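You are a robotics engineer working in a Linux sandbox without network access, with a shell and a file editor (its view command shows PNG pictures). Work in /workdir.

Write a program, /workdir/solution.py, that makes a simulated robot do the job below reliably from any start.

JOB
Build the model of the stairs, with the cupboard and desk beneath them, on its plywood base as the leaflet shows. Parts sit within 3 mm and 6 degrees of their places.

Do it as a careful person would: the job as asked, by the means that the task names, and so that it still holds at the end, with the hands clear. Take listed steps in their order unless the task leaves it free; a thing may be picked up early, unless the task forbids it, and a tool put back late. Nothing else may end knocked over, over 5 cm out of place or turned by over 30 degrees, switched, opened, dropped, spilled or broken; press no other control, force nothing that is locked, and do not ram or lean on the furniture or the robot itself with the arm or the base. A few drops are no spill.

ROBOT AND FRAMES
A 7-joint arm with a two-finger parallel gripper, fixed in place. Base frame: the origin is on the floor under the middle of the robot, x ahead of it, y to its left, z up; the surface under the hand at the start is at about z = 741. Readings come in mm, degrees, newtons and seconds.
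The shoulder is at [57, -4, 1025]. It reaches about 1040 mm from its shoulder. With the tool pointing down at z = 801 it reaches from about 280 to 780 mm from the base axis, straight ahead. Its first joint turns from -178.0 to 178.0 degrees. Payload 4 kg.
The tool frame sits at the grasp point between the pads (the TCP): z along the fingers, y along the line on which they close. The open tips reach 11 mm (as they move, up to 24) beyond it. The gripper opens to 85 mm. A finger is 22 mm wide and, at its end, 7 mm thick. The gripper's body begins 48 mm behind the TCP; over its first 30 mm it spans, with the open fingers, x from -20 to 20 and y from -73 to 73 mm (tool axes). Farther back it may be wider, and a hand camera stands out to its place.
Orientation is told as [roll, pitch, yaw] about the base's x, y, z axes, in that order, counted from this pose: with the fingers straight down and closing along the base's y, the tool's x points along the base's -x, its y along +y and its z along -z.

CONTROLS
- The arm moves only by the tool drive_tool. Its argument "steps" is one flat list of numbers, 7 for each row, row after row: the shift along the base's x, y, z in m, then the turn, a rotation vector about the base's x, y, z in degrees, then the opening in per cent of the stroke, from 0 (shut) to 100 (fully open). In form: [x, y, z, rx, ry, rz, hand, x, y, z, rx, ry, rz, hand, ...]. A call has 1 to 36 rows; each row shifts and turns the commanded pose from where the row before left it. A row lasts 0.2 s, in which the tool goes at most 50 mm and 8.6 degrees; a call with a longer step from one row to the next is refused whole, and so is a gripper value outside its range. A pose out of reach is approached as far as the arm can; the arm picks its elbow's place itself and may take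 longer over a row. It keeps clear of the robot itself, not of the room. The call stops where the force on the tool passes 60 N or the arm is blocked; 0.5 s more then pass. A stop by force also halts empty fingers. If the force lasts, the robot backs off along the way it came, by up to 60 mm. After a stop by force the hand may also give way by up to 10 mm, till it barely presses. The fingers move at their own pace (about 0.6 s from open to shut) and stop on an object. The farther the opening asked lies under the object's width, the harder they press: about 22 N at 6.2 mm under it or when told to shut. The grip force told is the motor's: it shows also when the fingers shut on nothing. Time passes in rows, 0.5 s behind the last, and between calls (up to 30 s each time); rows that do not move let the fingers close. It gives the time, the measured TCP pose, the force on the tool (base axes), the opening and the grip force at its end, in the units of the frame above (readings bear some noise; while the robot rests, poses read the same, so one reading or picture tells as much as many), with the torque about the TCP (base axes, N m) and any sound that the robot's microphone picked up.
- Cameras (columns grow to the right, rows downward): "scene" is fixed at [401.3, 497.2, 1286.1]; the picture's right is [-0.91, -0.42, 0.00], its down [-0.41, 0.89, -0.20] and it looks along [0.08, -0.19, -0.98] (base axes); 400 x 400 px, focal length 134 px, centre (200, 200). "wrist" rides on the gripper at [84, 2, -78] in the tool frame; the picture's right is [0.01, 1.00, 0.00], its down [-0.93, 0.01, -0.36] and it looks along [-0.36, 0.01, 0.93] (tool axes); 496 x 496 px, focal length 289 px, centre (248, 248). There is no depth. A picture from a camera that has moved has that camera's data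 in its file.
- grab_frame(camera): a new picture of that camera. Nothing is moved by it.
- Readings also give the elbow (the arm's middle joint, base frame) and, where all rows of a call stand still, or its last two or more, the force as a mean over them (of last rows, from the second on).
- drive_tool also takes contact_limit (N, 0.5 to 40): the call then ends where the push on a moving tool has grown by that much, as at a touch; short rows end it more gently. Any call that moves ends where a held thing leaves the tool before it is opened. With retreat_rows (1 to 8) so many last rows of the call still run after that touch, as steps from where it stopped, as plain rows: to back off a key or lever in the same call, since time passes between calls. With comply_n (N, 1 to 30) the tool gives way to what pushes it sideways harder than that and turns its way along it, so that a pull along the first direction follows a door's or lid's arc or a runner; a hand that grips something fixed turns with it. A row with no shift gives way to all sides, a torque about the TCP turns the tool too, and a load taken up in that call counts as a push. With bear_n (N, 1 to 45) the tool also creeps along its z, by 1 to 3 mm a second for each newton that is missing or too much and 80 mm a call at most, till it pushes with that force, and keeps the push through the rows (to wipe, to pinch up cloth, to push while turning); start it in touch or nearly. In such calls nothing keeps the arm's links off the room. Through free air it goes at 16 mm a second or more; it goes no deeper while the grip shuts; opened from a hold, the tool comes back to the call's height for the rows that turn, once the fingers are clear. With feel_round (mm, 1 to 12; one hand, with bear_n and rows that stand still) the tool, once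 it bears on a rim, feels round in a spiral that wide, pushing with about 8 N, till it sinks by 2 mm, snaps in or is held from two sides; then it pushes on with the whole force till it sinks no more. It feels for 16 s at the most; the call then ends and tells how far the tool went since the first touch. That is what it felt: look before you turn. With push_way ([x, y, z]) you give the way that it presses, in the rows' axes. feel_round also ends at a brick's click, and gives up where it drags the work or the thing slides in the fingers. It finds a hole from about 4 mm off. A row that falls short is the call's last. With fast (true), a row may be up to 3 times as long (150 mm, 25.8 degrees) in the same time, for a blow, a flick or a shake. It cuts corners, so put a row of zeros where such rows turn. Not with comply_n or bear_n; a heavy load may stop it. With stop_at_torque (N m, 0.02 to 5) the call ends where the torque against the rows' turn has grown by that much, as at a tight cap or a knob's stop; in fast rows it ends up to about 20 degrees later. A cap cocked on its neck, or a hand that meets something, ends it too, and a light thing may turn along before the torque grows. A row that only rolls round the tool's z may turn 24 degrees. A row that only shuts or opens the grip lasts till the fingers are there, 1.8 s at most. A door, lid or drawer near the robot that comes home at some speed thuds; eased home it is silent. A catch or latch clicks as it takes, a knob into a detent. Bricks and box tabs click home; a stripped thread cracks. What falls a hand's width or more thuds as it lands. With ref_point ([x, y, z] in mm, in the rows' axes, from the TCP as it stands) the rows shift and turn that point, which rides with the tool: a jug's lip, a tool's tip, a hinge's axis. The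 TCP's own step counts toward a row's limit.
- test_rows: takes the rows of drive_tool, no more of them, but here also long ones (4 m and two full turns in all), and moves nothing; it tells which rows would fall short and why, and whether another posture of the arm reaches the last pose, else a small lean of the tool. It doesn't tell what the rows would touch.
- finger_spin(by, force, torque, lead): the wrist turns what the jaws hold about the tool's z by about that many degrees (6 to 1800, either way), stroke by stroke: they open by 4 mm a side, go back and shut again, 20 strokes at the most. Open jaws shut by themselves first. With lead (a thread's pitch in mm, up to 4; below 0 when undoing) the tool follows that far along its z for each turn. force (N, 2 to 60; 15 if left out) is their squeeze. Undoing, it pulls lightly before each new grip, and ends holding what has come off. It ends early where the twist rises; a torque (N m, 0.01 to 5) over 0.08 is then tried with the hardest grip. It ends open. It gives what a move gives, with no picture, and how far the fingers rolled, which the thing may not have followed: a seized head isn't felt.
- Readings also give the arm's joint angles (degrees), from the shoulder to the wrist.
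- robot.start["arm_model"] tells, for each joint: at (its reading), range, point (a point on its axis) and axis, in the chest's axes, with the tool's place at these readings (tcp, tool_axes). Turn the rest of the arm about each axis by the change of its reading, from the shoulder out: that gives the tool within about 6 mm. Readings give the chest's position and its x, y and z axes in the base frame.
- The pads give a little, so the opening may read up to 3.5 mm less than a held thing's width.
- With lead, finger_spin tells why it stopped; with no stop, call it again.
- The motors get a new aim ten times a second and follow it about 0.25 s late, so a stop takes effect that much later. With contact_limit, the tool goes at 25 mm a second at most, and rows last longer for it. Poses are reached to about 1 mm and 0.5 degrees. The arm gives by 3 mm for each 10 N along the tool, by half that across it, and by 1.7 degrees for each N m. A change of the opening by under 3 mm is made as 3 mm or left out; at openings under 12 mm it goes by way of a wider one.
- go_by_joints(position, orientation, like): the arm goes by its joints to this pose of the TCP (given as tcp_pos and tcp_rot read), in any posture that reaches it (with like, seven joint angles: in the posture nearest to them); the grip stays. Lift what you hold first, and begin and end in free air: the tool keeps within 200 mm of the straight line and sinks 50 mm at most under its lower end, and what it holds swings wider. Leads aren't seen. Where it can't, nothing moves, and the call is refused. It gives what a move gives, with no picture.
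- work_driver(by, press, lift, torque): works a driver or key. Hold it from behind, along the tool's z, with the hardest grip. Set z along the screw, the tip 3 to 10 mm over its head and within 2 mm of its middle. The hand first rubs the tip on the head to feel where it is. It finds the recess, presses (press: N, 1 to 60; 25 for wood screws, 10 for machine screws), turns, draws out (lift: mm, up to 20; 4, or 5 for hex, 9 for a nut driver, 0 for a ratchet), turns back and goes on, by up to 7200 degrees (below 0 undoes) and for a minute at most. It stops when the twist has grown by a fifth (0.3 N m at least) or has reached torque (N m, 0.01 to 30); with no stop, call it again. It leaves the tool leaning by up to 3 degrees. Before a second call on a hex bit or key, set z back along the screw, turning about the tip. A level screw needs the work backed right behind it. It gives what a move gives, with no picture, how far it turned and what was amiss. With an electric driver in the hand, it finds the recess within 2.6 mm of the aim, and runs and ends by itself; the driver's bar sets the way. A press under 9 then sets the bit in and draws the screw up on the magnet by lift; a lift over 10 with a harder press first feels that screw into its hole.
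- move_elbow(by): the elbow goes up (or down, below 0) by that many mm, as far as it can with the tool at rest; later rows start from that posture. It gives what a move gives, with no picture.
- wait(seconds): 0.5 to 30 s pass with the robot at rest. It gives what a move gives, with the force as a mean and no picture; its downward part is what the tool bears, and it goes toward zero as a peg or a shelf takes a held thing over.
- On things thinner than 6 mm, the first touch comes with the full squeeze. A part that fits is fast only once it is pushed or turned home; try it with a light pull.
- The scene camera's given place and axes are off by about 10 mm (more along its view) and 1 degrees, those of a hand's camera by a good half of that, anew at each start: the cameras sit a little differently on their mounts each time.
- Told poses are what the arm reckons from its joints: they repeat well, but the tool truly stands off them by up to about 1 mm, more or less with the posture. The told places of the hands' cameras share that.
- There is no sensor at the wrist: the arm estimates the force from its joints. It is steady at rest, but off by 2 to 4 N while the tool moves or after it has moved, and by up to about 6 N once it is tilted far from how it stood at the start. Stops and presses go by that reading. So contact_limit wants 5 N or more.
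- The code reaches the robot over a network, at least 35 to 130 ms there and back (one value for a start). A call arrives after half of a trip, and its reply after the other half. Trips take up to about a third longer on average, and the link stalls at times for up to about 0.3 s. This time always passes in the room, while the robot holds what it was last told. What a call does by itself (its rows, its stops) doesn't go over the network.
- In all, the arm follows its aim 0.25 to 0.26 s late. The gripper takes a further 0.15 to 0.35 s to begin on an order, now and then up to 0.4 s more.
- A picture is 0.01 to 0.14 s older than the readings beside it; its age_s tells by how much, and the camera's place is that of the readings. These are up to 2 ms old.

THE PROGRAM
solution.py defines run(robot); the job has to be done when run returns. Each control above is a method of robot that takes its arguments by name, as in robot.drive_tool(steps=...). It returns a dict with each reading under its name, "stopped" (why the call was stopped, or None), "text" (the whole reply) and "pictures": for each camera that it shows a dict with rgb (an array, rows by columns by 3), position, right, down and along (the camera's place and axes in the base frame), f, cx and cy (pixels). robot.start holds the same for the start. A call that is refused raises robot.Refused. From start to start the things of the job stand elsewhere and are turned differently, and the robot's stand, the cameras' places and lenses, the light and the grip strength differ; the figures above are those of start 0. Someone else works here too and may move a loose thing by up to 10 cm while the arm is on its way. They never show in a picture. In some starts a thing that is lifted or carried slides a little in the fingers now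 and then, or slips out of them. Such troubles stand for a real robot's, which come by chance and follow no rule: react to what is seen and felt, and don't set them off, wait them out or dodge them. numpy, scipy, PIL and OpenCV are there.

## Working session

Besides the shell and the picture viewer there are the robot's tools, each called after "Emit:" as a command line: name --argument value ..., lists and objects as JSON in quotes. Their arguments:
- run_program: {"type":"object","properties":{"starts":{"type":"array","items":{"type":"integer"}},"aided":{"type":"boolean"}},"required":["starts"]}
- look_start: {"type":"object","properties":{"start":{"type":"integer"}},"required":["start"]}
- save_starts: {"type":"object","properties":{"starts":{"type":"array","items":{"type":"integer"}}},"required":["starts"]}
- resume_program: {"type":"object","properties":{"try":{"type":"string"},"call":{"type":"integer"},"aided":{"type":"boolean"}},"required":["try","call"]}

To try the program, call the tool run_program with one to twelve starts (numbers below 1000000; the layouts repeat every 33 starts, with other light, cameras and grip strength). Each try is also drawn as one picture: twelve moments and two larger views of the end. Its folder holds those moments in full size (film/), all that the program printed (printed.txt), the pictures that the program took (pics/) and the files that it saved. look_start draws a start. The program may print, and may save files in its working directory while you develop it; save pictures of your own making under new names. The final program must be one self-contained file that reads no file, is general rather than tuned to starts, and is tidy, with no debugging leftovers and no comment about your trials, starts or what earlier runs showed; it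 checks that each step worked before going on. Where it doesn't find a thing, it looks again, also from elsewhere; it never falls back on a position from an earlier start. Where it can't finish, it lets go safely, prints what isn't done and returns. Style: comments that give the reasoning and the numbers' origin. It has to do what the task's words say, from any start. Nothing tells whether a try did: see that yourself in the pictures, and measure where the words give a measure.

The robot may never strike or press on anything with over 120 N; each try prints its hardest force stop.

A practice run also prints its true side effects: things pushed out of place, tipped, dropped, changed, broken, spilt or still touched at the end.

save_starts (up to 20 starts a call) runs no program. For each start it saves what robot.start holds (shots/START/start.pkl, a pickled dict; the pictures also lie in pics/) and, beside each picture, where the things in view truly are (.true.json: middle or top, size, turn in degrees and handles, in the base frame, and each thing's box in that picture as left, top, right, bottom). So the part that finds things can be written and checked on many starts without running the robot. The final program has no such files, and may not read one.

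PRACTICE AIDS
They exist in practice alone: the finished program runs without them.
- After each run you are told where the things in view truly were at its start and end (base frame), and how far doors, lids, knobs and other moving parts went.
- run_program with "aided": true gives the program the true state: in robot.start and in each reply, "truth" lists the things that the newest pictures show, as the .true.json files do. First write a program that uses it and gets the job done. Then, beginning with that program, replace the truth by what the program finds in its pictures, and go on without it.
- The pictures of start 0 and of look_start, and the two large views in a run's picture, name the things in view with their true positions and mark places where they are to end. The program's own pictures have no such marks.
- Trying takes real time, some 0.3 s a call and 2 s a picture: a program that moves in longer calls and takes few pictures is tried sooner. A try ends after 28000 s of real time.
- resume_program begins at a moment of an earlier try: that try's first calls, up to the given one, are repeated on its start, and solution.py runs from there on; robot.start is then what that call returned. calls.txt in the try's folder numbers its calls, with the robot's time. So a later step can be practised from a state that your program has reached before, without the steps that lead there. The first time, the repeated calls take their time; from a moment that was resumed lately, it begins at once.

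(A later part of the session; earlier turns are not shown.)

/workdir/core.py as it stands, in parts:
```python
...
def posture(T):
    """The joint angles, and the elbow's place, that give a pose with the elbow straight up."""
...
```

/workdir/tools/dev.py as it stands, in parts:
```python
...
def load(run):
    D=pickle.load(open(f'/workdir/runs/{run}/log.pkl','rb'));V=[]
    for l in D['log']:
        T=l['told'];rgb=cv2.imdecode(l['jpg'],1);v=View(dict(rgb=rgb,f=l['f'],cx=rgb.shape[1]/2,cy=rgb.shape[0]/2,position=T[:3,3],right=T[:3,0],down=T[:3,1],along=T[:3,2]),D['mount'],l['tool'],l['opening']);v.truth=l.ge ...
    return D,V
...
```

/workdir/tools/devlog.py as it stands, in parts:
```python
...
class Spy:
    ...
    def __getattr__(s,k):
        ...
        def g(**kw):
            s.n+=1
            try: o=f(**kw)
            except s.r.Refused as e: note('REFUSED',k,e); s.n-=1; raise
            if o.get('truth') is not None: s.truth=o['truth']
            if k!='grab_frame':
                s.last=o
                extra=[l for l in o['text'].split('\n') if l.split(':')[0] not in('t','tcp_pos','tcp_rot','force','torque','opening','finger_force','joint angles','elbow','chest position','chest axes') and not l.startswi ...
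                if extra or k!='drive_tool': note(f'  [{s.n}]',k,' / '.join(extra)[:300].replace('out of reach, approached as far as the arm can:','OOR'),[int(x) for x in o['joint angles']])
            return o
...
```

Emit:
run_program --starts '[170,5,6,8,9,10,11,13]' --aided true

```text
start 170: the program ran to its end; ended at 1731 s after 646 calls; force stops 0; side effects: none; picture: runs/041_start170/film.png
truly, at the start (base frame, mm): model cupboard middle [167.0, 731.0, 772.0], turned -138.0 degrees; model desk leg middle [76.0, 387.0, 771.0], turned -22.0 degrees; model desk well middle [77.0, 644.0, 751.0], turned -129.0 degrees; model desk lid middle [-24.0, 518.0, 756.0], turned -107.0 degrees; wall string middle [185.0, 541.0, 828.0], turned -127.0 degrees; open string middle [114.0, 579.0, 823.0], turned -126.0 degrees; stair tread middle [496.0, 215.0, 757.0], turned 68.0 degrees; newel post middle [488.0, 109.0, 802.0], turned -37.0 degrees; stair tread middle [600.0, 131.0, 757.0], turned 40.0 degrees; baluster middle [418.0, 162.0, 796.0], turned -37.0 degrees; stair tread middle [565.0, 279.0, 757.0], turned 59.0 degrees; baluster middle [455.0, 134.0, 796.0], turned -37.0 degrees; stair tread middle [645.0, 171.0, 757.0], turned 39.0 degrees; baluster middle [552.0, 60.0, 796.0], turned -37.0 degrees; stair tread middle [596.0, 347.0, 757.0], turned 67.0 degrees; baluster middle [584.0, 36.0, 796.0], turned -37.0 degrees
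truly, at the end (base frame, mm): model cupboard middle [363.0, 430.0, 790.0], turned -37.0 degrees; model desk leg middle [439.0, 373.0, 781.0], turned 143.0 degrees; model desk well middle [411.0, 395.0, 809.0], turned 143.0 degrees; model desk lid middle [-52.0, 631.0, 788.0], turned -173.0 degrees; wall string middle [185.0, 541.0, 828.0], turned -127.0 degrees; open string middle [114.0, 579.0, 823.0], turned -126.0 degrees; stair tread middle [496.0, 215.0, 757.0], turned 68.0 degrees; newel post middle [488.0, 109.0, 802.0], turned -37.0 degrees; stair tread middle [600.0, 131.0, 757.0], turned 40.0 degrees; baluster middle [418.0, 162.0, 796.0], turned -37.0 degrees; stair tread middle [565.0, 279.0, 757.0], turned 59.0 degrees; baluster middle [455.0, 134.0, 796.0], turned -37.0 degrees; stair tread middle [645.0, 171.0, 757.0], turned 39.0 degrees; baluster middle [552.0, 60.0, 796.0], turned -37.0 degrees; stair tread middle [596.0, 347.0, 757.0], turned 67.0 degrees; baluster middle [584.0, 36.0, 796.0], turned -37.0 degrees
Trouble: the arm does not get to its place.
Trouble: the arm does not get to its place.
Trouble: the arm does not get to its place.
Trouble: the arm does not get to its place.
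Trouble: the arm does not get to its place.
Trouble: the arm does not get to its place.
Trouble: the arm does not get to its place.
Trouble: the arm does not get to its place.
Trouble: the arm does not get to its place.
Trouble: the arm does not get to its place.
Trouble: the arm does not get to its place.
Stopped: the desk lid could not be fitted.
Not done; still to be fitted: desk lid, wall string, open string, tread, tread, tread, tread, tread, tread, baluster, baluster, baluster, baluster, newel post, newel post, handrail.

start 5: the program ran to its end; ended at 1474 s after 521 calls; force stops 0; side effects: none; picture: runs/041_start5/film.png
truly, at the start (base frame, mm): model cupboard middle [167.0, 731.0, 772.0], turned -138.0 degrees; model desk leg middle [76.0, 387.0, 771.0], turned -22.0 degrees; model desk well middle [77.0, 644.0, 751.0], turned -129.0 degrees; model desk lid middle [-24.0, 518.0, 756.0], turned -107.0 degrees; wall string middle [185.0, 541.0, 828.0], turned -127.0 degrees; open string middle [114.0, 579.0, 823.0], turned -127.0 degrees; stair tread middle [496.0, 215.0, 757.0], turned 68.0 degrees; newel post middle [488.0, 109.0, 802.0], turned -37.0 degrees; stair tread middle [600.0, 131.0, 757.0], turned 40.0 degrees; baluster middle [418.0, 162.0, 796.0], turned -37.0 degrees; stair tread middle [565.0, 278.0, 757.0], turned 59.0 degrees; baluster middle [455.0, 134.0, 796.0], turned -37.0 degrees; stair tread middle [645.0, 171.0, 757.0], turned 39.0 degrees; baluster middle [552.0, 60.0, 796.0], turned -37.0 degrees; stair tread middle [596.0, 347.0, 757.0], turned 67.0 degrees; baluster middle [584.0, 36.0, 796.0], turned -37.0 degrees
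truly, at the end (base frame, mm): model cupboard middle [363.0, 430.0, 790.0], turned -37.0 degrees; model desk well middle [410.0, 394.0, 809.0], turned 143.0 degrees; model desk lid middle [409.0, 392.0, 811.0], turned -37.0 degrees; wall string middle [392.0, 458.0, 835.0], turned -37.0 degrees; open string middle [344.0, 395.0, 833.0], turned -37.0 degrees; stair tread middle [496.0, 215.0, 757.0], turned 68.0 degrees; newel post middle [488.0, 109.0, 802.0], turned -37.0 degrees; stair tread middle [600.0, 131.0, 757.0], turned 40.0 degrees; baluster middle [418.0, 162.0, 796.0], turned -37.0 degrees; stair tread middle [565.0, 278.0, 757.0], turned 59.0 degrees; stair tread middle [645.0, 171.0, 757.0], turned 39.0 degrees; stair tread middle [596.0, 347.0, 757.0], turned 67.0 degrees; stair tread middle [714.0, 251.0, 757.0], turned 51.0 degrees; handrail middle [264.0, 309.0, 762.0], turned -75.0 degrees; stair model leaflet middle [563.0, 555.0, 876.0], turned -35.0 degrees
Trouble: STAGED.
Trouble: the arm does not get to its place.
Trouble: the arm does not get to its place.
Trouble: the arm does not get to its place.
r.build()
    ~~~~~~~~~~~~~^^
  File "solution.py", line 2606, in build
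    self.work_on(part)
    ~~~~~~~~~~~~^^^^^^
  File "solution.py", line 2709, in work_on
    if p.kind is TREADS: raise SystemError('staged end')
                         ^^^^^^^^^^^^^^^^^^^^^^^^^^^^^^^
SystemError: staged end

start 6: the program ran to its end; ended at 385 s after 181 calls; force stops 0; side effects: none; picture: runs/041_start6/film.png
truly, at the start (base frame, mm): model cupboard middle [146.0, 490.0, 759.0], turned -92.0 degrees; model desk leg middle [204.0, 435.0, 758.0], turned -37.0 degrees; model desk well middle [143.0, 689.0, 738.0], turned 127.0 degrees; model desk lid middle [83.0, 584.0, 744.0], turned 118.0 degrees; wall string middle [259.0, 622.0, 815.0], turned 48.0 degrees; open string middle [300.0, 586.0, 813.0], turned 48.0 degrees; stair tread middle [582.0, 223.0, 744.0], turned 53.0 degrees; newel post middle [628.0, 78.0, 789.0], turned -42.0 degrees; stair tread middle [692.0, 108.0, 742.0], turned 47.0 degrees; baluster middle [537.0, 159.0, 783.0], turned -42.0 degrees; stair tread middle [659.0, 295.0, 744.0], turned 45.0 degrees; baluster middle [598.0, 104.0, 783.0], turned -42.0 degrees; stair tread middle [724.0, 168.0, 744.0], turned 42.0 degrees; baluster middle [503.0, 190.0, 783.0], turned -42.0 degrees; stair tread middle [708.0, 422.0, 734.0], turned 62.0 degrees; baluster middle [658.0, 51.0, 783.0], turned -42.0 degrees
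truly, at the end (base frame, mm): model cupboard middle [469.0, 461.0, 777.0], turned -42.0 degrees; model desk lid middle [511.0, 420.0, 798.0], turned -42.0 degrees; wall string middle [500.0, 487.0, 822.0], turned -42.0 degrees; open string middle [447.0, 428.0, 820.0], turned -42.0 degrees; stair tread middle [582.0, 223.0, 744.0], turned 53.0 degrees; stair tread middle [692.0, 108.0, 742.0], turned 47.0 degrees; stair tread middle [659.0, 295.0, 744.0], turned 45.0 degrees; stair tread middle [724.0, 168.0, 744.0], turned 42.0 degrees; baluster middle [503.0, 190.0, 783.0], turned -42.0 degrees; stair tread middle [708.0, 422.0, 734.0], turned 62.0 degrees; stair tread middle [771.0, 229.0, 744.0], turned 47.0 degrees; handrail middle [356.0, 349.0, 749.0], turned -74.0 degrees; stair model leaflet middle [573.0, 707.0, 863.0], turned -43.0 degrees
r.build()
    ~~~~~~~~~~~~~^^
  File "solution.py", line 2606, in build
    self.work_on(part)
    ~~~~~~~~~~~~^^^^^^
  File "solution.py", line 2709, in work_on
    if p.kind is TREADS: raise SystemError('staged end')
                         ^^^^^^^^^^^^^^^^^^^^^^^^^^^^^^^
SystemError: staged end

start 8: the program ran to its end; ended at 1181 s after 418 calls; force stops 0; side effects: none; picture: runs/041_start8/film.png
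truly, at the start (base frame, mm): model cupboard middle [355.0, 405.0, 769.0], turned -22.0 degrees; model desk leg middle [463.0, 335.0, 768.0], turned -51.0 degrees; model desk well middle [510.0, 581.0, 748.0], turned -7.0 degrees; model desk lid middle [361.0, 592.0, 744.0], turned 58.0 degrees; wall string middle [526.0, 445.0, 826.0], turned 14.0 degrees; open string middle [539.0, 392.0, 823.0], turned 14.0 degrees; stair tread middle [564.0, -65.0, 754.0], turned 18.0 degrees; newel post middle [501.0, -135.0, 800.0], turned -76.0 degrees; stair tread middle [606.0, -177.0, 754.0], turned 18.0 degrees; baluster middle [491.0, -94.0, 794.0], turned -76.0 degrees; stair tread middle [660.0, -55.0, 754.0], turned 18.0 degrees; baluster middle [481.0, -49.0, 794.0], turned -76.0 degrees; stair tread middle [686.0, -180.0, 754.0], turned 27.0 degrees; baluster middle [520.0, -212.0, 794.0], turned -76.0 degrees; stair tread middle [726.0, -6.0, 754.0], turned 33.0 degrees; baluster middle [529.0, -251.0, 794.0], turned -76.0 degrees
truly, at the end (base frame, mm): model cupboard middle [608.0, 193.0, 787.0], turned -76.0 degrees; model desk well middle [621.0, 136.0, 806.0], turned -77.0 degrees; model desk lid middle [619.0, 135.0, 808.0], turned -76.0 degrees; wall string middle [648.0, 197.0, 833.0], turned -76.0 degrees; open string middle [570.0, 178.0, 830.0], turned -77.0 degrees; stair tread middle [564.0, -65.0, 754.0], turned 18.0 degrees; newel post middle [501.0, -135.0, 800.0], turned -76.0 degrees; stair tread middle [606.0, -177.0, 754.0], turned 18.0 degrees; baluster middle [491.0, -94.0, 794.0], turned -76.0 degrees; stair tread middle [660.0, -55.0, 754.0], turned 18.0 degrees; baluster middle [481.0, -49.0, 794.0], turned -76.0 degrees; stair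 tread middle [686.0, -180.0, 754.0], turned 27.0 degrees; baluster middle [520.0, -212.0, 794.0], turned -76.0 degrees; stair tread middle [726.0, -6.0, 754.0], turned 33.0 degrees; baluster middle [529.0, -251.0, 794.0], turned -76.0 degrees; stair tread middle [767.0, -158.0, 754.0], turned 4.0 degrees
Trouble: the desk lid lies a little otherwise than it seemed to.
Trouble: STAGED.
Trouble: the desk lid slipped out of the fingers.
Trouble: the desk lid lies a little otherwise than it seemed to.
Trouble: the desk lid lies a little otherwise than it seemed to.
Trouble: the desk lid lies a little otherwise than it seemed to.
Trouble: the desk lid lies where the hand cannot take it.
Trouble: the desk lid lies a little otherwise than it seemed to.
Trouble: the desk lid lies a little otherwise than it seemed to.
r.build()
    ~~~~~~~~~~~~~^^
  File "solution.py", line 2606, in build
    self.work_on(part)
    ~~~~~~~~~~~~^^^^^^
  File "solution.py", line 2709, in work_on
    if p.kind is TREADS: raise SystemError('staged end')
                         ^^^^^^^^^^^^^^^^^^^^^^^^^^^^^^^
SystemError: staged end

start 9: the program ran to its end; ended at 1687 s after 581 calls; force stops 0; side effects: none; picture: runs/041_start9/film.png
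truly, at the start (base frame, mm): model cupboard middle [236.0, 695.0, 778.0], turned 138.0 degrees; model desk leg middle [140.0, 433.0, 777.0], turned -77.0 degrees; model desk well middle [138.0, 742.0, 757.0], turned -102.0 degrees; model desk lid middle [34.0, 661.0, 753.0], turned 152.0 degrees; wall string middle [270.0, 562.0, 835.0], turned -136.0 degrees; open string middle [222.0, 608.0, 832.0], turned -141.0 degrees; stair tread middle [485.0, 220.0, 760.0], turned 60.0 degrees; newel post middle [592.0, 5.0, 808.0], turned -46.0 degrees; stair tread middle [590.0, 153.0, 763.0], turned 45.0 degrees; baluster middle [508.0, 91.0, 802.0], turned -46.0 degrees; stair tread middle [580.0, 254.0, 763.0], turned 39.0 degrees; baluster middle [536.0, 63.0, 802.0], turned -46.0 degrees; stair tread middle [680.0, 162.0, 763.0], turned 57.0 degrees; baluster middle [446.0, 154.0, 802.0], turned -46.0 degrees; stair tread middle [651.0, 311.0, 763.0], turned 39.0 degrees; baluster middle [479.0, 121.0, 802.0], turned -46.0 degrees
truly, at the end (base frame, mm): model cupboard middle [431.0, 427.0, 796.0], turned -46.0 degrees; model desk well middle [473.0, 385.0, 815.0], turned -46.0 degrees; model desk lid middle [33.0, 659.0, 753.0], turned 154.0 degrees; wall string middle [270.0, 562.0, 835.0], turned -136.0 degrees; open string middle [222.0, 608.0, 832.0], turned -141.0 degrees; stair tread middle [485.0, 220.0, 760.0], turned 60.0 degrees; newel post middle [592.0, 5.0, 808.0], turned -46.0 degrees; stair tread middle [590.0, 153.0, 763.0], turned 45.0 degrees; baluster middle [508.0, 91.0, 802.0], turned -46.0 degrees; stair tread middle [580.0, 254.0, 763.0], turned 39.0 degrees; baluster middle [536.0, 63.0, 802.0], turned -46.0 degrees; stair tread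 middle [680.0, 162.0, 763.0], turned 57.0 degrees; baluster middle [446.0, 154.0, 802.0], turned -46.0 degrees; stair tread middle [651.0, 311.0, 763.0], turned 39.0 degrees; baluster middle [479.0, 121.0, 802.0], turned -46.0 degrees; stair tread middle [753.0, 202.0, 763.0], turned 53.0 degrees
Trouble: the arm does not get to its place.
Trouble: the arm does not get to its place.
Trouble: the arm does not get to its place.
Trouble: the arm does not get to its place.
Trouble: the arm does not get to its place.
Trouble: the arm does not get to its place.
Trouble: the arm does not get to its place.
Trouble: the arm does not get to its place.
Trouble: the arm does not get to its place.
Trouble: the arm does not get to its place.
Trouble: the arm does not get to its place.
Trouble: the fingers did not close on the desk lid.
Stopped: the desk lid could not be fitted.
Not done; still to be fitted: desk lid, wall string, open string, tread, tread, tread, tread, tread, tread, baluster, baluster, baluster, baluster, newel post, newel post, handrail.

start 10: the program ran to its end; ended at 380 s after 179 calls; force stops 0; side effects: none; picture: runs/041_start10/film.png
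truly, at the start (base frame, mm): model cupboard middle [360.0, 706.0, 776.0], turned -130.0 degrees; model desk leg middle [305.0, 408.0, 775.0], turned -107.0 degrees; model desk well middle [255.0, 673.0, 755.0], turned -102.0 degrees; model desk lid middle [162.0, 538.0, 760.0], turned -165.0 degrees; wall string middle [387.0, 530.0, 833.0], turned -148.0 degrees; open string middle [358.0, 577.0, 830.0], turned -148.0 degrees; stair tread middle [561.0, 110.0, 761.0], turned 15.0 degrees; newel post middle [539.0, -15.0, 807.0], turned -58.0 degrees; stair tread middle [650.0, 11.0, 761.0], turned 15.0 degrees; baluster middle [518.0, 19.0, 801.0], turned -58.0 degrees; stair tread middle [627.0, 162.0, 761.0], turned 38.0 degrees; baluster middle [471.0, 94.0, 801.0], turned -58.0 degrees; stair tread middle [706.0, 61.0, 761.0], turned 31.0 degrees; baluster middle [560.0, -49.0, 801.0], turned -58.0 degrees; stair tread middle [773.0, 241.0, 751.0], turned 41.0 degrees; baluster middle [495.0, 55.0, 801.0], turned -58.0 degrees
truly, at the end (base frame, mm): model cupboard middle [515.0, 364.0, 794.0], turned -58.0 degrees; model desk lid middle [544.0, 313.0, 815.0], turned -58.0 degrees; wall string middle [552.0, 380.0, 840.0], turned -58.0 degrees; open string middle [484.0, 337.0, 837.0], turned -58.0 degrees; stair tread middle [561.0, 110.0, 761.0], turned 15.0 degrees; stair tread middle [650.0, 11.0, 761.0], turned 15.0 degrees; stair tread middle [627.0, 162.0, 761.0], turned 38.0 degrees; baluster middle [471.0, 94.0, 801.0], turned -58.0 degrees; stair tread middle [706.0, 61.0, 761.0], turned 31.0 degrees; stair tread middle [773.0, 241.0, 751.0], turned 41.0 degrees; stair tread middle [760.0, 94.0, 761.0], turned 36.0 degrees; handrail middle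 [362.0, 268.0, 766.0], turned -79.0 degrees; stair model leaflet middle [685.0, 575.0, 881.0], turned -67.0 degrees
r.build()
    ~~~~~~~~~~~~~^^
  File "solution.py", line 2606, in build
    self.work_on(part)
    ~~~~~~~~~~~~^^^^^^
  File "solution.py", line 2709, in work_on
    if p.kind is TREADS: raise SystemError('staged end')
                         ^^^^^^^^^^^^^^^^^^^^^^^^^^^^^^^
SystemError: staged end

start 11: the program ran to its end; ended at 777 s after 304 calls; force stops 0; side effects: none; picture: runs/041_start11/film.png
truly, at the start (base frame, mm): model cupboard middle [278.0, 621.0, 764.0], turned 31.0 degrees; model desk leg middle [263.0, 386.0, 763.0], turned -66.0 degrees; model desk well middle [196.0, 583.0, 743.0], turned -46.0 degrees; model desk lid middle [137.0, 523.0, 749.0], turned -57.0 degrees; wall string middle [316.0, 543.0, 821.0], turned 33.0 degrees; open string middle [350.0, 487.0, 818.0], turned 27.0 degrees; stair tread middle [513.0, 66.0, 749.0], turned 39.0 degrees; newel post middle [505.0, -46.0, 795.0], turned -57.0 degrees; stair tread middle [605.0, -49.0, 749.0], turned 39.0 degrees; baluster middle [484.0, -13.0, 789.0], turned -57.0 degrees; stair tread middle [593.0, 108.0, 749.0], turned 22.0 degrees; baluster middle [436.0, 61.0, 789.0], turned -57.0 degrees; stair tread middle [681.0, 9.0, 749.0], turned 38.0 degrees; stair tread middle [646.0, 175.0, 749.0], turned 29.0 degrees; stair tread middle [739.0, 62.0, 749.0], turned 17.0 degrees; newel post middle [549.0, -114.0, 795.0], turned -57.0 degrees
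truly, at the end (base frame, mm): model cupboard middle [476.0, 332.0, 782.0], turned -57.0 degrees; model desk well middle [508.0, 282.0, 801.0], turned -57.0 degrees; model desk lid middle [506.0, 281.0, 803.0], turned -57.0 degrees; wall string middle [513.0, 348.0, 828.0], turned -57.0 degrees; open string middle [445.0, 305.0, 825.0], turned -57.0 degrees; stair tread middle [513.0, 66.0, 749.0], turned 39.0 degrees; stair tread middle [605.0, -49.0, 749.0], turned 39.0 degrees; stair tread middle [593.0, 108.0, 749.0], turned 22.0 degrees; baluster middle [436.0, 61.0, 789.0], turned -57.0 degrees; stair tread middle [681.0, 9.0, 749.0], turned 38.0 degrees; stair tread middle [646.0, 175.0, 749.0], turned 29.0 degrees; stair tread middle [739.0, 62.0, 749.0], turned 17.0 degrees; handrail middle [326.0, 236.0, 751.0], turned -111.0 degrees; stair model leaflet middle [697.0, 420.0, 869.0], turned -57.0 degrees
Trouble: STAGED.
Trouble: the desk lid lies a little otherwise than it seemed to.
Trouble: the desk lid lies a little otherwise than it seemed to.
r.build()
    ~~~~~~~~~~~~~^^
  File "solution.py", line 2606, in build
    self.work_on(part)
    ~~~~~~~~~~~~^^^^^^
  File "solution.py", line 2709, in work_on
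    if p.kind is TREADS: raise SystemError('staged end')
                         ^^^^^^^^^^^^^^^^^^^^^^^^^^^^^^^
SystemError: staged end

start 13: the program ran to its end; ended at 756 s after 298 calls; force stops 0; side effects: none; picture: runs/041_start13/film.png
truly, at the start (base frame, mm): model cupboard middle [300.0, 464.0, 772.0], turned -108.0 degrees; model desk leg middle [321.0, 250.0, 771.0], turned -68.0 degrees; model desk well middle [510.0, 424.0, 751.0], turned 38.0 degrees; model desk lid middle [481.0, 540.0, 747.0], turned 0.0 degrees; wall string middle [484.0, 341.0, 829.0], turned 5.0 degrees; open string middle [489.0, 286.0, 826.0], turned 5.0 degrees; stair tread middle [462.0, -162.0, 757.0], turned 8.0 degrees; newel post middle [367.0, -142.0, 803.0], turned -85.0 degrees; stair tread middle [488.0, -331.0, 757.0], turned 11.0 degrees; baluster middle [375.0, -230.0, 797.0], turned -85.0 degrees; stair tread middle [550.0, -166.0, 757.0], turned 0.0 degrees; baluster middle [379.0, -269.0, 797.0], turned -85.0 degrees; stair tread middle [550.0, -306.0, 757.0], turned 4.0 degrees; baluster middle [372.0, -188.0, 797.0], turned -85.0 degrees; stair tread middle [690.0, -121.0, 747.0], turned 3.0 degrees; baluster middle [383.0, -309.0, 797.0], turned -85.0 degrees
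truly, at the end (base frame, mm): model cupboard middle [528.0, 80.0, 790.0], turned -85.0 degrees; model desk well middle [533.0, 21.0, 809.0], turned 95.0 degrees; model desk lid middle [531.0, 20.0, 811.0], turned -85.0 degrees; wall string middle [569.0, 77.0, 836.0], turned -85.0 degrees; open string middle [489.0, 70.0, 833.0], turned -85.0 degrees; stair tread middle [462.0, -162.0, 757.0], turned 8.0 degrees; newel post middle [367.0, -142.0, 803.0], turned -85.0 degrees; stair tread middle [488.0, -331.0, 757.0], turned 11.0 degrees; stair tread middle [550.0, -166.0, 757.0], turned 0.0 degrees; stair tread middle [550.0, -306.0, 757.0], turned 4.0 degrees; baluster middle [372.0, -188.0, 797.0], turned -85.0 degrees; stair tread middle [690.0, -121.0, 747.0], turned 3.0 degrees; stair tread middle [706.0, -256.0, 747.0], turned -8.0 degrees; newel post middle [386.0, -349.0, 803.0], turned -85.0 degrees; handrail middle [368.0, 53.0, 762.0], turned -122.0 degrees; stair model leaflet middle [782.0, 202.0, 877.0], turned -77.0 degrees
Trouble: STAGED.
r.build()
    ~~~~~~~~~~~~~^^
  File "solution.py", line 2606, in build
    self.work_on(part)
    ~~~~~~~~~~~~^^^^^^
  File "solution.py", line 2709, in work_on
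    if p.kind is TREADS: raise SystemError('staged end')
                         ^^^^^^^^^^^^^^^^^^^^^^^^^^^^^^^
SystemError: staged end
```

```bash
cd /workdir; rm -rf runs/041*/pics; for s in 170 5 9; do echo "=== $s"; grep -v Gimbal runs/041_start$s/notes.txt | grep -B14 -m2 "TROUBLE the arm does not" | cut -c1-330; done
```

```text
=== 170
REFUSED go_by_joints it found no way there; nothing moved
  [164] go_by_joints  [70, 12, -4, 83, 1, 84, 0]
  [165] drive_tool OOR row 15 (row 15: the arm would meet the robot's body; short by 27.0 mm and 6.0 degrees) [108, 67, -41, 66, 85, 108, -129]
  [166] move_elbow OOR row 1 [108, 67, -41, 66, 85, 108, -129]
 NOT ARRIVED (59.6 30.5 14.5 | -1.7 -9.0 -8.4) [ 0.8  2.2 -0.4] [ 108.   68.  -42.   67.   86.  108. -130.]
  [168] drive_tool OOR row 4 (row 4: the arm would meet the robot's body; short by 9.0 mm and 0.0 degrees) [109, 53, -43, 55, 85, 116, -108]
REFUSED go_by_joints it found no way there; nothing moved
  [169] go_by_joints  [67, 12, -3, 83, 0, 84, 0]
  [170] drive_tool OOR row 14 (row 14: the arm would meet the robot's body; short by 21.0 mm and 4.0 degrees) [108, 69, -42, 65, 87, 109, -130]
  [171] move_elbow OOR row 1 [108, 69, -42, 65, 87, 109, -130]
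 NOT ARRIVED (58.3 28.9 16.8 | -2.4 -8.3 -7.7) [-0.1  2.7 -0.3] [ 108.   69.  -43.   66.   87.  110. -130.]
  [173] drive_tool OOR row 4 (row 4: the arm would meet the robot's body; short by 13.0 mm and 0.0 degrees) [109, 54, -43, 55, 86, 117, -109]
REFUSED go_by_joints it found no way there; nothing moved
  [174] go_by_joints  [69, 12, -1, 83, 0, 84, 0]
TROUBLE the arm does not get to its place
--
REFUSED go_by_joints it found no way there; nothing moved
  [205] go_by_joints  [69, 12, -4, 83, 1, 84, -1]
  [206] drive_tool OOR row 14 (row 14: the arm would meet the robot's body; short by 9.0 mm and 2.0 degrees) [108, 67, -39, 62, 81, 108, -126]
  [207] move_elbow OOR row 1 [108, 67, -39, 63, 81, 108, -126]
 NOT ARRIVED (67.5 35.6 21.8 | -1.6 -10.8 -10.4) [ 0.3  1.9 -0.9] [ 108.   67.  -40.   63.   82.  108. -126.]
  [209] drive_tool OOR row 4 (row 4: the arm would meet the robot's body; short by 27.0 mm and 0.0 degrees) [109, 55, -41, 53, 82, 117, -107]
REFUSED go_by_joints it found no way there; nothing moved
  [210] go_by_joints  [66, 12, -4, 83, 1, 84, 0]
  [211] drive_tool OOR row 14 (row 14: the arm would meet the robot's body; short by 10.0 mm and 2.0 degrees) [108, 66, -38, 62, 80, 107, -125]
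  [212] move_elbow OOR row 1 [108, 66, -38, 63, 80, 107, -125]
 NOT ARRIVED (69.8 35.9 26.5 | -2.1 -10.6 -10.4) [-0.4  2.8 -0.6] [ 109.   67.  -38.   63.   81.  108. -126.]
  [214] drive_tool OOR row 4 (row 4: the arm would meet the robot's body; short by 19.0 mm and 0.0 degrees) [109, 54, -40, 52, 82, 117, -106]
REFUSED go_by_joints it found no way there; nothing moved
  [215] go_by_joints  [65, 12, -4, 83, 0, 84, 0]
TROUBLE the arm does not get to its place
=== 5
 shut 2.40 (0.2 -0.7 0.6 | 0.1 -0.4 0.1) [ 0.6  0.4 -0.9] 46.30 0.00
 held 77 0.78 98 (0.0 0.2 0.2 | -0.3 0.1 0.0) 2.40 TRUE [-0.8 -0.2  0.7] foot 0.8 tilt 180
 way [-390  -90   14] [-390  -90  154] [-198  -46  191] [-160  -90  159] [-160  -90   57]
  [270] drive_tool OOR row 34 (row 34: the arm would meet the robot's body; short by 3.0 mm and 0.0 degrees) [107, 68, -15, 131, 94, 106, 161]
 NOT ARRIVED (55.3 -0.9 0.5 | -0.2 -0.5 1.4) [ 2.  -3.1 -0.4] [108.  68. -16. 132.  95. 106. 162.]
 held 78 0.75 98 (-0.1 0.1 0.3 | -0.4 0.2 -0.1) 2.40 TRUE [ 0.6 -0.2  0.7] foot 1.1 tilt 91
 way [-161  -89  112] [-160  -90   57]
  [273] drive_tool OOR row 1 (row 1: the arm would meet the robot's body; short by 28.0 mm and 1.0 degrees) [107, 68, -15, 131, 94, 106, 161]
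 NOT ARRIVED (55.3 -1.2 0.6 | -0.3 -0.4 1.3) [ 2.1 -3.1 -0.4] [108.  68. -16. 132.  95. 106. 162.]
 held 79 0.76 98 (-0.1 0.1 0.3 | -0.4 0.2 -0.1) 2.40 TRUE [ 0.6 -0.2  0.6] foot 1.0 tilt 91
 way [-161  -89  112] [-160  -90   57]
  [275] drive_tool OOR row 1 (row 1: the arm would meet the robot's body; short by 28.0 mm and 1.0 degrees) [107, 68, -15, 131, 94, 106, 161]
 NOT ARRIVED (55.3 -1.1 0.5 | -0.2 -0.4 1.3) [ 2.  -3.1 -0.4] [108.  68. -16. 132.  95. 106. 162.]
 held 80 0.75 98 (-0.1 0.1 0.3 | -0.5 0.2 -0.1) 2.40 TRUE [ 0.6 -0.2  0.6] foot 1.0 tilt 91
TROUBLE the arm does not get to its place
--
 held 96 0.76 98 (-0.3 0.1 -0.1 | -0.2 -0.1 0.0) 2.40 TRUE [-0.  -0.2  0.7] foot 0.8 tilt 180
 way [-392  -91   15] [-392  -91  155] [-305  -61  195] [-206  -80  212] [-160  -90  200] [-160  -90   57]
  [331] drive_tool OOR row 34 (row 34: the arm would meet the robot's body; short by 24.0 mm and 0.0 degrees) [109, 52, -14, 136, 93, 101, 171]
  [332] drive_tool OOR row 1 (row 1: the arm would meet the robot's body; short by 26.0 mm and 0.0 degrees) [109, 52, -14, 136, 93, 101, 171]
 NOT ARRIVED (136.3 -1.3 0.0 | 0.1 -0.8 2.0) [ 1.7 -0.3 -1.4] [109.  53. -14. 136.  94. 101. 171.]
 held 97 0.75 98 (-0.4 0.1 0.0 | -0.3 -0.1 -0.1) 2.40 TRUE [ 0.1 -1.2  0.6] foot 1.2 tilt 91
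 way [-162  -90  193] [-160  -90   57]
  [334] drive_tool OOR row 1 (row 1: the arm would meet the robot's body; short by 26.0 mm and 0.0 degrees) [109, 52, -14, 136, 93, 101, 170]
 NOT ARRIVED (135.3 -1.6 0.1 | 0.1 -0.8 1.9) [ 4.  -1.7 -2. ] [109.  53. -14. 136.  94. 101. 171.]
 held 98 0.74 98 (-0.4 0.1 0.0 | -0.3 -0.0 -0.1) 2.40 TRUE [-0.2 -1.1  0.6] foot 1.2 tilt 91
 way [-162  -90  192] [-160  -90   57]
  [336] drive_tool OOR row 1 (row 1: the arm would meet the robot's body; short by 25.0 mm and 0.0 degrees) [109, 53, -14, 136, 93, 101, 170]
 NOT ARRIVED (133.3 -1.6 -0.0 | -0.0 -0.8 1.9) [ 2.5 -2.2 -2.1] [109.  53. -14. 136.  94. 101. 171.]
 held 99 0.73 98 (-0.4 0.1 0.0 | -0.3 -0.0 -0.1) 2.40 TRUE [-0.1 -1.4  0.6] foot 1.2 tilt 91
TROUBLE the arm does not get to its place
=== 9
 shut 52.60 (0.4 -0.7 -0.4 | 0.0 -0.1 0.1) [-1.3 -0.9  0.6] 16.90 49.76
 held 44 0.83 90 (0.1 -0.3 0.1 | 0.0 0.1 -0.2) 52.60 TRUE [ 0.5 -0.2 -0.2] foot -10.3 tilt 12
 way [-451 -119    8] [-325 -197   51] [-107 -160   69] [-110  -90   57]
  [137] drive_tool OOR row 7 (row 7: the arm would meet the robot's body; short by 7.0 mm and 5.0 degrees) [109, 58, -11, 135, 104, 82, 101]
 NOT ARRIVED (-7.2 -60.6 -96.9 | -15.0 -15.6 68.5) [ 0.4  0.1 -1.2] [109.  58. -11. 136. 105.  83. 101.]
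 held 45 0.76 90 (-0.2 -0.2 0.2 | 0.1 0.2 -0.3) 52.60 TRUE [ 0.3 -0.5  0.6] foot 0.2 tilt 70
 way [-222 -169   56] [-140 -194  131] [-102 -168  128] [-110  -90   57]
  [139] drive_tool OOR row 1 (row 1: the arm would meet the robot's body; short by 23.0 mm and 4.0 degrees) [109, 58, -11, 135, 104, 82, 101]
 NOT ARRIVED (-7.8 -60.4 -96.9 | -15.0 -15.5 68.4) [ 0.4  0.2 -0.8] [109.  58. -11. 136. 105.  83. 101.]
 held 46 0.76 90 (-0.2 -0.2 0.2 | 0.0 0.1 -0.3) 52.60 TRUE [ 0.4 -0.5  0.6] foot 0.2 tilt 70
 way [-222 -169   56] [-140 -194  131] [-102 -168  128] [-110  -90   57]
  [141] drive_tool OOR row 1 (row 1: the arm would meet the robot's body; short by 23.0 mm and 4.0 degrees) [109, 58, -11, 135, 104, 82, 101]
 NOT ARRIVED (-7.8 -60.5 -96.9 | -15.0 -15.5 68.4) [ 0.7  0.3 -0.8] [109.  58. -11. 136. 105.  83. 101.]
 held 47 0.76 90 (-0.2 -0.2 0.2 | 0.0 0.2 -0.3) 52.60 TRUE [ 0.4 -0.5  0.6] foot 0.2 tilt 70
TROUBLE the arm does not get to its place
--
 shut 53.00 (0.4 0.6 0.4 | 0.3 0.2 0.3) [-0.4 -0.3 -0.1] 16.70 49.76
 held 57 0.82 89 (-0.0 -0.4 0.3 | -0.1 -0.1 -0.1) 53.00 TRUE [ 0.6 -0.2  0.3] foot -10.7 tilt 12
 way [-451 -119    9] [-325 -197   52] [-107 -160   68] [-110  -90   57]
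  [176] drive_tool OOR row 7 (row 7: the arm would meet the robot's body; short by 7.0 mm and 5.0 degrees) [108, 58, -11, 135, 105, 83, 101]
 NOT ARRIVED (-7.3 -60.6 -95.5 | -15.0 -15.6 68.0) [-0.2 -0.6 -1.6] [108.  58. -12. 135. 105.  84. 102.]
 held 58 0.74 89 (-0.3 -0.3 0.3 | 0.0 -0.0 -0.2) 53.00 TRUE [ 0.5 -0.8 -0.2] foot -0.4 tilt 70
 way [-222 -168   56] [-140 -194  131] [-102 -167  128] [-110  -90   57]
  [178] drive_tool OOR row 1 (row 1: the arm would meet the robot's body; short by 23.0 mm and 4.0 degrees) [108, 58, -11, 135, 105, 83, 101]
 NOT ARRIVED (-8.0 -60.3 -95.7 | -14.8 -15.7 67.9) [-0.1 -0.8 -1.7] [108.  58. -12. 135. 105.  84. 102.]
 held 59 0.74 89 (-0.3 -0.3 0.3 | -0.0 -0.0 -0.2) 53.00 TRUE [ 0.6 -0.8 -0.2] foot -0.4 tilt 70
 way [-222 -168   56] [-140 -194  131] [-102 -167  128] [-110  -90   57]
  [180] drive_tool OOR row 1 (row 1: the arm would meet the robot's body; short by 23.0 mm and 4.0 degrees) [108, 58, -11, 135, 105, 83, 101]
 NOT ARRIVED (-8.0 -60.3 -95.6 | -14.8 -15.7 67.9) [-0.1 -1.  -1.8] [108.  58. -12. 135. 105.  84. 102.]
 held 60 0.73 89 (-0.3 -0.3 0.3 | 0.0 -0.1 -0.2) 53.00 TRUE [ 0.5 -0.8 -0.2] foot -0.4 tilt 70
TROUBLE the arm does not get to its place
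```

```bash
cd /workdir; grep -H "robot's body" runs/*/notes.txt | sed -E 's#runs/([0-9]+_start[0-9]+)/.*(\[[-0-9, ]+\])$#\1 \2#' | awk '{print $1,$2,$3,$4,$5}' | sort | uniq -c | awk '{k=$2; if(n[k]++<3) print}' | head -60; cd tools; OMP_NUM_THREADS=1 python3 - <<'E'
from dev import *
import glob
J=[]
for f in sorted(glob.glob('../runs/0[34]*/log.pkl')):
    D=pickle.load(open(f,'rb'))
    j=[(round(posture(l['tool'])[0][0]),round(posture(l['tool'])[0][1]),f[8:-8]) for l in D['log']];J+=sorted(j)[-2:]
print(sorted(J)[-25:])
E
```

```text
      1 028_start35 [96, 33, -2, 103,
      1 036_start101 [91, 23, -12, 120,
      2 041_start170 [108, 66, -38, 62,
      3 041_start170 [108, 66, -38, 63,
      1 041_start170 [108, 66, -39, 63,
      1 041_start5 [107, 67, -15, 132,
      4 041_start5 [107, 68, -15, 131,
      2 041_start5 [107, 69, -15, 131,
     12 041_start9 [108, 58, -11, 135,
      3 041_start9 [108, 62, -10, 134,
     15 041_start9 [109, 58, -10, 135,
      1 runs/017_start18/notes.txt: [120] drive_tool out of
      1 runs/017_start18/notes.txt: [121] drive_tool out of
      1 runs/017_start18/notes.txt: [122] drive_tool out of
      1 runs/021_start18/notes.txt: [562] drive_tool out of
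      1 runs/021_start18/notes.txt: [563] drive_tool out of
      1 runs/021_start18/notes.txt: [564] drive_tool out of
      1 runs/021_start19/notes.txt: [504] drive_tool out of
      1 runs/021_start19/notes.txt: [505] drive_tool out of
      1 runs/021_start19/notes.txt: [506] drive_tool out of
      1 runs/021_start39/notes.txt: [499] drive_tool out of
      1 runs/021_start39/notes.txt: [501] drive_tool out of
      1 runs/021_start39/notes.txt: [503] drive_tool out of
[(104, 52, '039_start26'), (105, 48, '036_start104'), (105, 51, '038_start26'), (106, 47, '038_start59'), (107, 82, '041_start11'), (108, 50, '036_start101'), (108, 51, '036_start101'), (108, 54, '034_start101'), (109, 50, '032_start35'), (109, 52, '033_start84'), (109, 55, '038_start26'), (109, 69, '033_start77'), (110, 26, '033_start84'), (110, 56, '032_start35'), (112, 50, '038_start54'), (112, 58, '039_start2'), (112, 63, '039_start2'), (113, 50, '038_start54'), (116, 65, '041_start170'), (118, 58, '041_start9'), (118, 58, '041_start9'), (118, 59, '034_start101'), (119, 66, '041_start170'), (134, 63, '041_start5'), (135, 62, '041_start5')]
```

```bash
cd /workdir; grep -H "robot's body" runs/0[12]*/notes.txt runs/03*/notes.txt | sed -E 's/out of reach, approached as far as the arm can://' | awk -F: 'n[$1]++<1' | cut -c6-260; grep -B2 -A3 "robot's body" runs/036_start101/notes.txt runs/028_start35/notes.txt | cut -c1-250; ls runs/041_start5/film; cat runs/040_start30/../041_start5/*.json 2>/dev/null | head -3; python3 - <<'E'
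import pickle,glob
for s in (0,5,9,18,19,2):
    try:
        d=pickle.load(open(f'/workdir/shots/{s}/start.pkl','rb'));print(s,d['pictures']['scene']['position'],d['chest position'])
    except Exception as e: print(s,e)
E
cd tools; OMP_NUM_THREADS=1 python3 - <<'E'
from dev import *
for r in ('041_start5','041_start9','034_start101','038_start54'):
    D=pickle.load(open(f'../runs/{r}/log.pkl','rb'))
    for l in D['log']:
        j=posture(l['tool'])[0]
        if j[0]>111: print(r,l['call'],np.round(j),l['tool'][:3,3].round())
E
```

```text
017_start18/notes.txt:  [120] drive_tool  row 19 (row 19: the arm would meet the robot's body; short by 5.0 mm and 7.0 degrees)
021_start18/notes.txt:  [562] drive_tool  row 4 (row 4: the arm would meet the robot's body; short by 15.0 mm and 4.0 degrees)
021_start19/notes.txt:  [504] drive_tool  row 6 (row 6: the arm would meet the robot's body; short by 16.0 mm and 4.0 degrees)
021_start39/notes.txt:  [499] drive_tool  row 2 (row 2: the arm would meet the robot's body; short by 11.0 mm and 2.0 degrees)
028_start35/notes.txt:  [97] drive_tool stops so far: 1 / stopped in row 14: the arm was blocked (arm near the robot's body); the commanded pose is now the measured one [96, 33, -2, 103, 20, 36, -58]
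036_start101/notes.txt:  [714] drive_tool stopped in row 3: the arm was blocked (arm near the robot's body); the commanded pose is now the measured one [91, 23, -12, 120, 69, 52, 48]
runs/036_start101/notes.txt-INSPECT handrail 0.40 (0.0 0.1 -0.0 | -0.4 0.2 -0.2) 
runs/036_start101/notes.txt-SECOND 204 0.52 (-0.7 -6.6 0.0 | 0.9 0.0 -3.4)
runs/036_start101/notes.txt:  [714] drive_tool stopped in row 3: the arm was blocked (arm near the robot's body); the commanded pose is now the measured one [91, 23, -12, 120, 69, 52, 48]
runs/036_start101/notes.txt- NOT ARRIVED (-139.3 178.3 87.1 | 53.2 -30.2 56.1) [-1.2 -1.2 -0.3] [ 92.  24. -13. 120.  69.  53.  48.]
runs/036_start101/notes.txt-  [717] go_by_joints  [71, 12, -2, 83, 0, 84, 0]
runs/036_start101/notes.txt-LEAN 0 0.67 0.24 0.28 0.26 0.24
--
runs/028_start35/notes.txt-pick desk leg 3.13 0.75 1.28 1.10 28 28 (0.0 -6.4 51.9 | 180.0 -15.0 90.0)
runs/028_start35/notes.txt- remeasure 31 0.77 (-179.6 -179.2 -18.4 | -0.0 -0.1 -8.2)
runs/028_start35/notes.txt:  [97] drive_tool stops so far: 1 / stopped in row 14: the arm was blocked (arm near the robot's body); the commanded pose is now the measured one [96, 33, -2, 103, 20, 36, -58]
runs/028_start35/notes.txt- NOT ARRIVED (6.5 2.7 -16.5 | 1.0 -1.5 -9.2) [ 2.7 -1.2  1.2] [ 96.  33.  -3. 104.  20.  37. -59.]
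runs/028_start35/notes.txt-  [98] drive_tool stops so far: 1 [93, 24, -6, 95, 16, 53, -52]
runs/028_start35/notes.txt-  [99] drive_tool stops so far: 1 [89, 18, -13, 76, 15, 77, -48]
00_0s.png
01_28s.png
02_71s.png
03_127s.png
04_157s.png
05_235s.png
06_360s.png
07_530s.png
08_725s.png
09_928s.png
10_1327s.png
11_1474s.png
0 [ 401.3  497.2 1286.1] [0.1, -0.0, 1024.7]
5 [  56.9  644.9 1286. ] [-0.1, 0.1, 1024.5]
9 [ 219.3  646.  1290.1] [0.1, -0.1, 1024.9]
18 [ 394.6  645.4 1288.8] [0.2, -0.1, 1024.8]
19 [ 398.9  644.7 1280.6] [-0.0, 0.0, 1024.8]
2 [ 220.8  644.5 1446.1] [0.2, 0.1, 1024.8]
041_start5 142 [112.  62.   0.  58.  32.  73.  81.] [-14. 608. 800.]
041_start5 153 [ 121.   68.    0.   60.   52.   87. -134.] [ -3. 583. 828.]
041_start5 173 [ 122.   60.    0.   81.   64.   64. -123.] [-27. 601. 805.]
041_start5 272 [120.  66.   0. 132.  93.  90. 160.] [174. 416. 893.]
041_start5 274 [120.  66.   0. 132.  93.  90. 160.] [174. 416. 893.]
041_start5 276 [120.  66.   0. 132.  93.  90. 160.] [174. 416. 893.]
041_start5 283 [120.  68.   0. 132.  92.  92. 163.] [177. 415. 895.]
041_start5 286 [120.  57.   0. 120.  79.  83. 179.] [164. 426. 901.]
041_start5 333 [121.  51.   0. 137.  93.  89. 170.] [173. 416. 973.]
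041_start5 335 [120.  51.   0. 137.  93.  89. 170.] [174. 416. 972.]
041_start5 337 [120.  52.   0. 136.  93.  90. 170.] [174. 416. 970.]
041_start5 382 [135.  62.   0. 133.  80.  84. 156.] [114. 377. 902.]
041_start5 384 [134.  63.   0. 134.  81.  84. 155.] [120. 376. 899.]
041_start5 386 [134.  63.   0. 134.  81.  84. 155.] [120. 376. 899.]
041_start5 389 [ 112.   50.    0.   93.   52.   82. -168.] [139. 449. 894.]
041_start5 392 [ 114.   48.    0.   97.   53.   79. -168.] [130. 447. 898.]
041_start5 395 [ 114.   46.    0.   98.   54.   77. -168.] [126. 445. 902.]
041_start9 138 [118.  57.   0. 136. 105.  73.  98.] [156. 431. 842.]
041_start9 140 [118.  57.   0. 136. 105.  73.  98.] [156. 431. 842.]
041_start9 142 [118.  57.   0. 136. 105.  73.  98.] [156. 431. 842.]
041_start9 177 [118.  57.   0. 136. 105.  73.  99.] [157. 432. 842.]
041_start9 179 [118.  57.   0. 136. 105.  73.  99.] [157. 432. 842.]
041_start9 181 [118.  57.   0. 136. 105.  73.  99.] [157. 432. 842.]
041_start9 216 [118.  57.   0. 136. 105.  73.  98.] [156. 433. 842.]
041_start9 218 [118.  57.   0. 136. 105.  73.  98.] [156. 432. 842.]
041_start9 220 [118.  57.   0. 136. 105.  73.  98.] [156. 432. 842.]
041_start9 255 [118.  58.   0. 136. 105.  74. 100.] [159. 432. 842.]
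041_start9 257 [118.  58.   0. 136. 105.  74. 100.] [159. 432. 842.]
041_start9 259 [118.  58.   0. 136. 105.  74. 100.] [159. 432. 842.]
041_start9 294 [118.  58.   0. 136. 105.  74. 100.] [158. 431. 842.]
041_start9 296 [118.  58.   0. 136. 105.  74. 100.] [158. 431. 842.]
041_start9 298 [118.  58.   0. 136. 105.  74. 100.] [158. 431. 842.]
041_start9 333 [118.  57.   0. 136. 105.  73.  99.] [157. 432. 843.]
041_start9 335 [118.  57.   0. 136. 105.  73.  99.] [157. 432. 843.]
041_start9 337 [118.  57.   0. 136. 105.  73.  99.] [157. 432. 843.]
041_start9 372 [118.  57.   0. 136. 105.  73.  99.] [157. 431. 842.]
041_start9 374 [118.  57.   0. 136. 105.  73.  99.] [156. 431. 842.]
041_start9 376 [118.  57.   0. 136. 105.  73.  99.] [156. 431. 842.]
041_start9 411 [118.  58.   0. 136. 105.  74. 100.] [158. 431. 843.]
041_start9 413 [118.  58.   0. 136. 105.  74. 100.] [158. 431. 842.]
041_start9 415 [118.  58.   0. 136. 105.  74. 100.] [158. 431. 842.]
041_start9 450 [118.  57.   0. 136. 105.  73.  99.] [158. 431. 843.]
041_start9 452 [118.  57.   0. 136. 105.  73.  99.] [157. 431. 843.]
041_start9 454 [118.  57.   0. 136. 105.  73.  99.] [157. 431. 843.]
041_start9 489 [117.  62.   0. 135. 104.  77. 107.] [173. 427. 836.]
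041_start9 491 [117.  62.   0. 135. 104.  77. 107.] [173. 427. 837.]
041_start9 493 [117.  62.   0. 135. 104.  77. 107.] [173. 427. 837.]
041_start9 528 [118.  57.   0. 136. 105.  73.  99.] [157. 432. 842.]
041_start9 530 [118.  58.   0. 136. 105.  74.  98.] [157. 431. 842.]
041_start9 532 [118.  58.   0. 136. 105.  74.  99.] [157. 431. 842.]
034_start101 509 [118.  59.   0.  49.  39.  36. -55.] [-238.  806.  929.]
038_start54 126 [113.  50.   0.  78.  16.  54.  73.] [-98. 547. 799.]
038_start54 131 [112.  50.   0.  79.  16.  53.  73.] [-92. 549. 794.]
```

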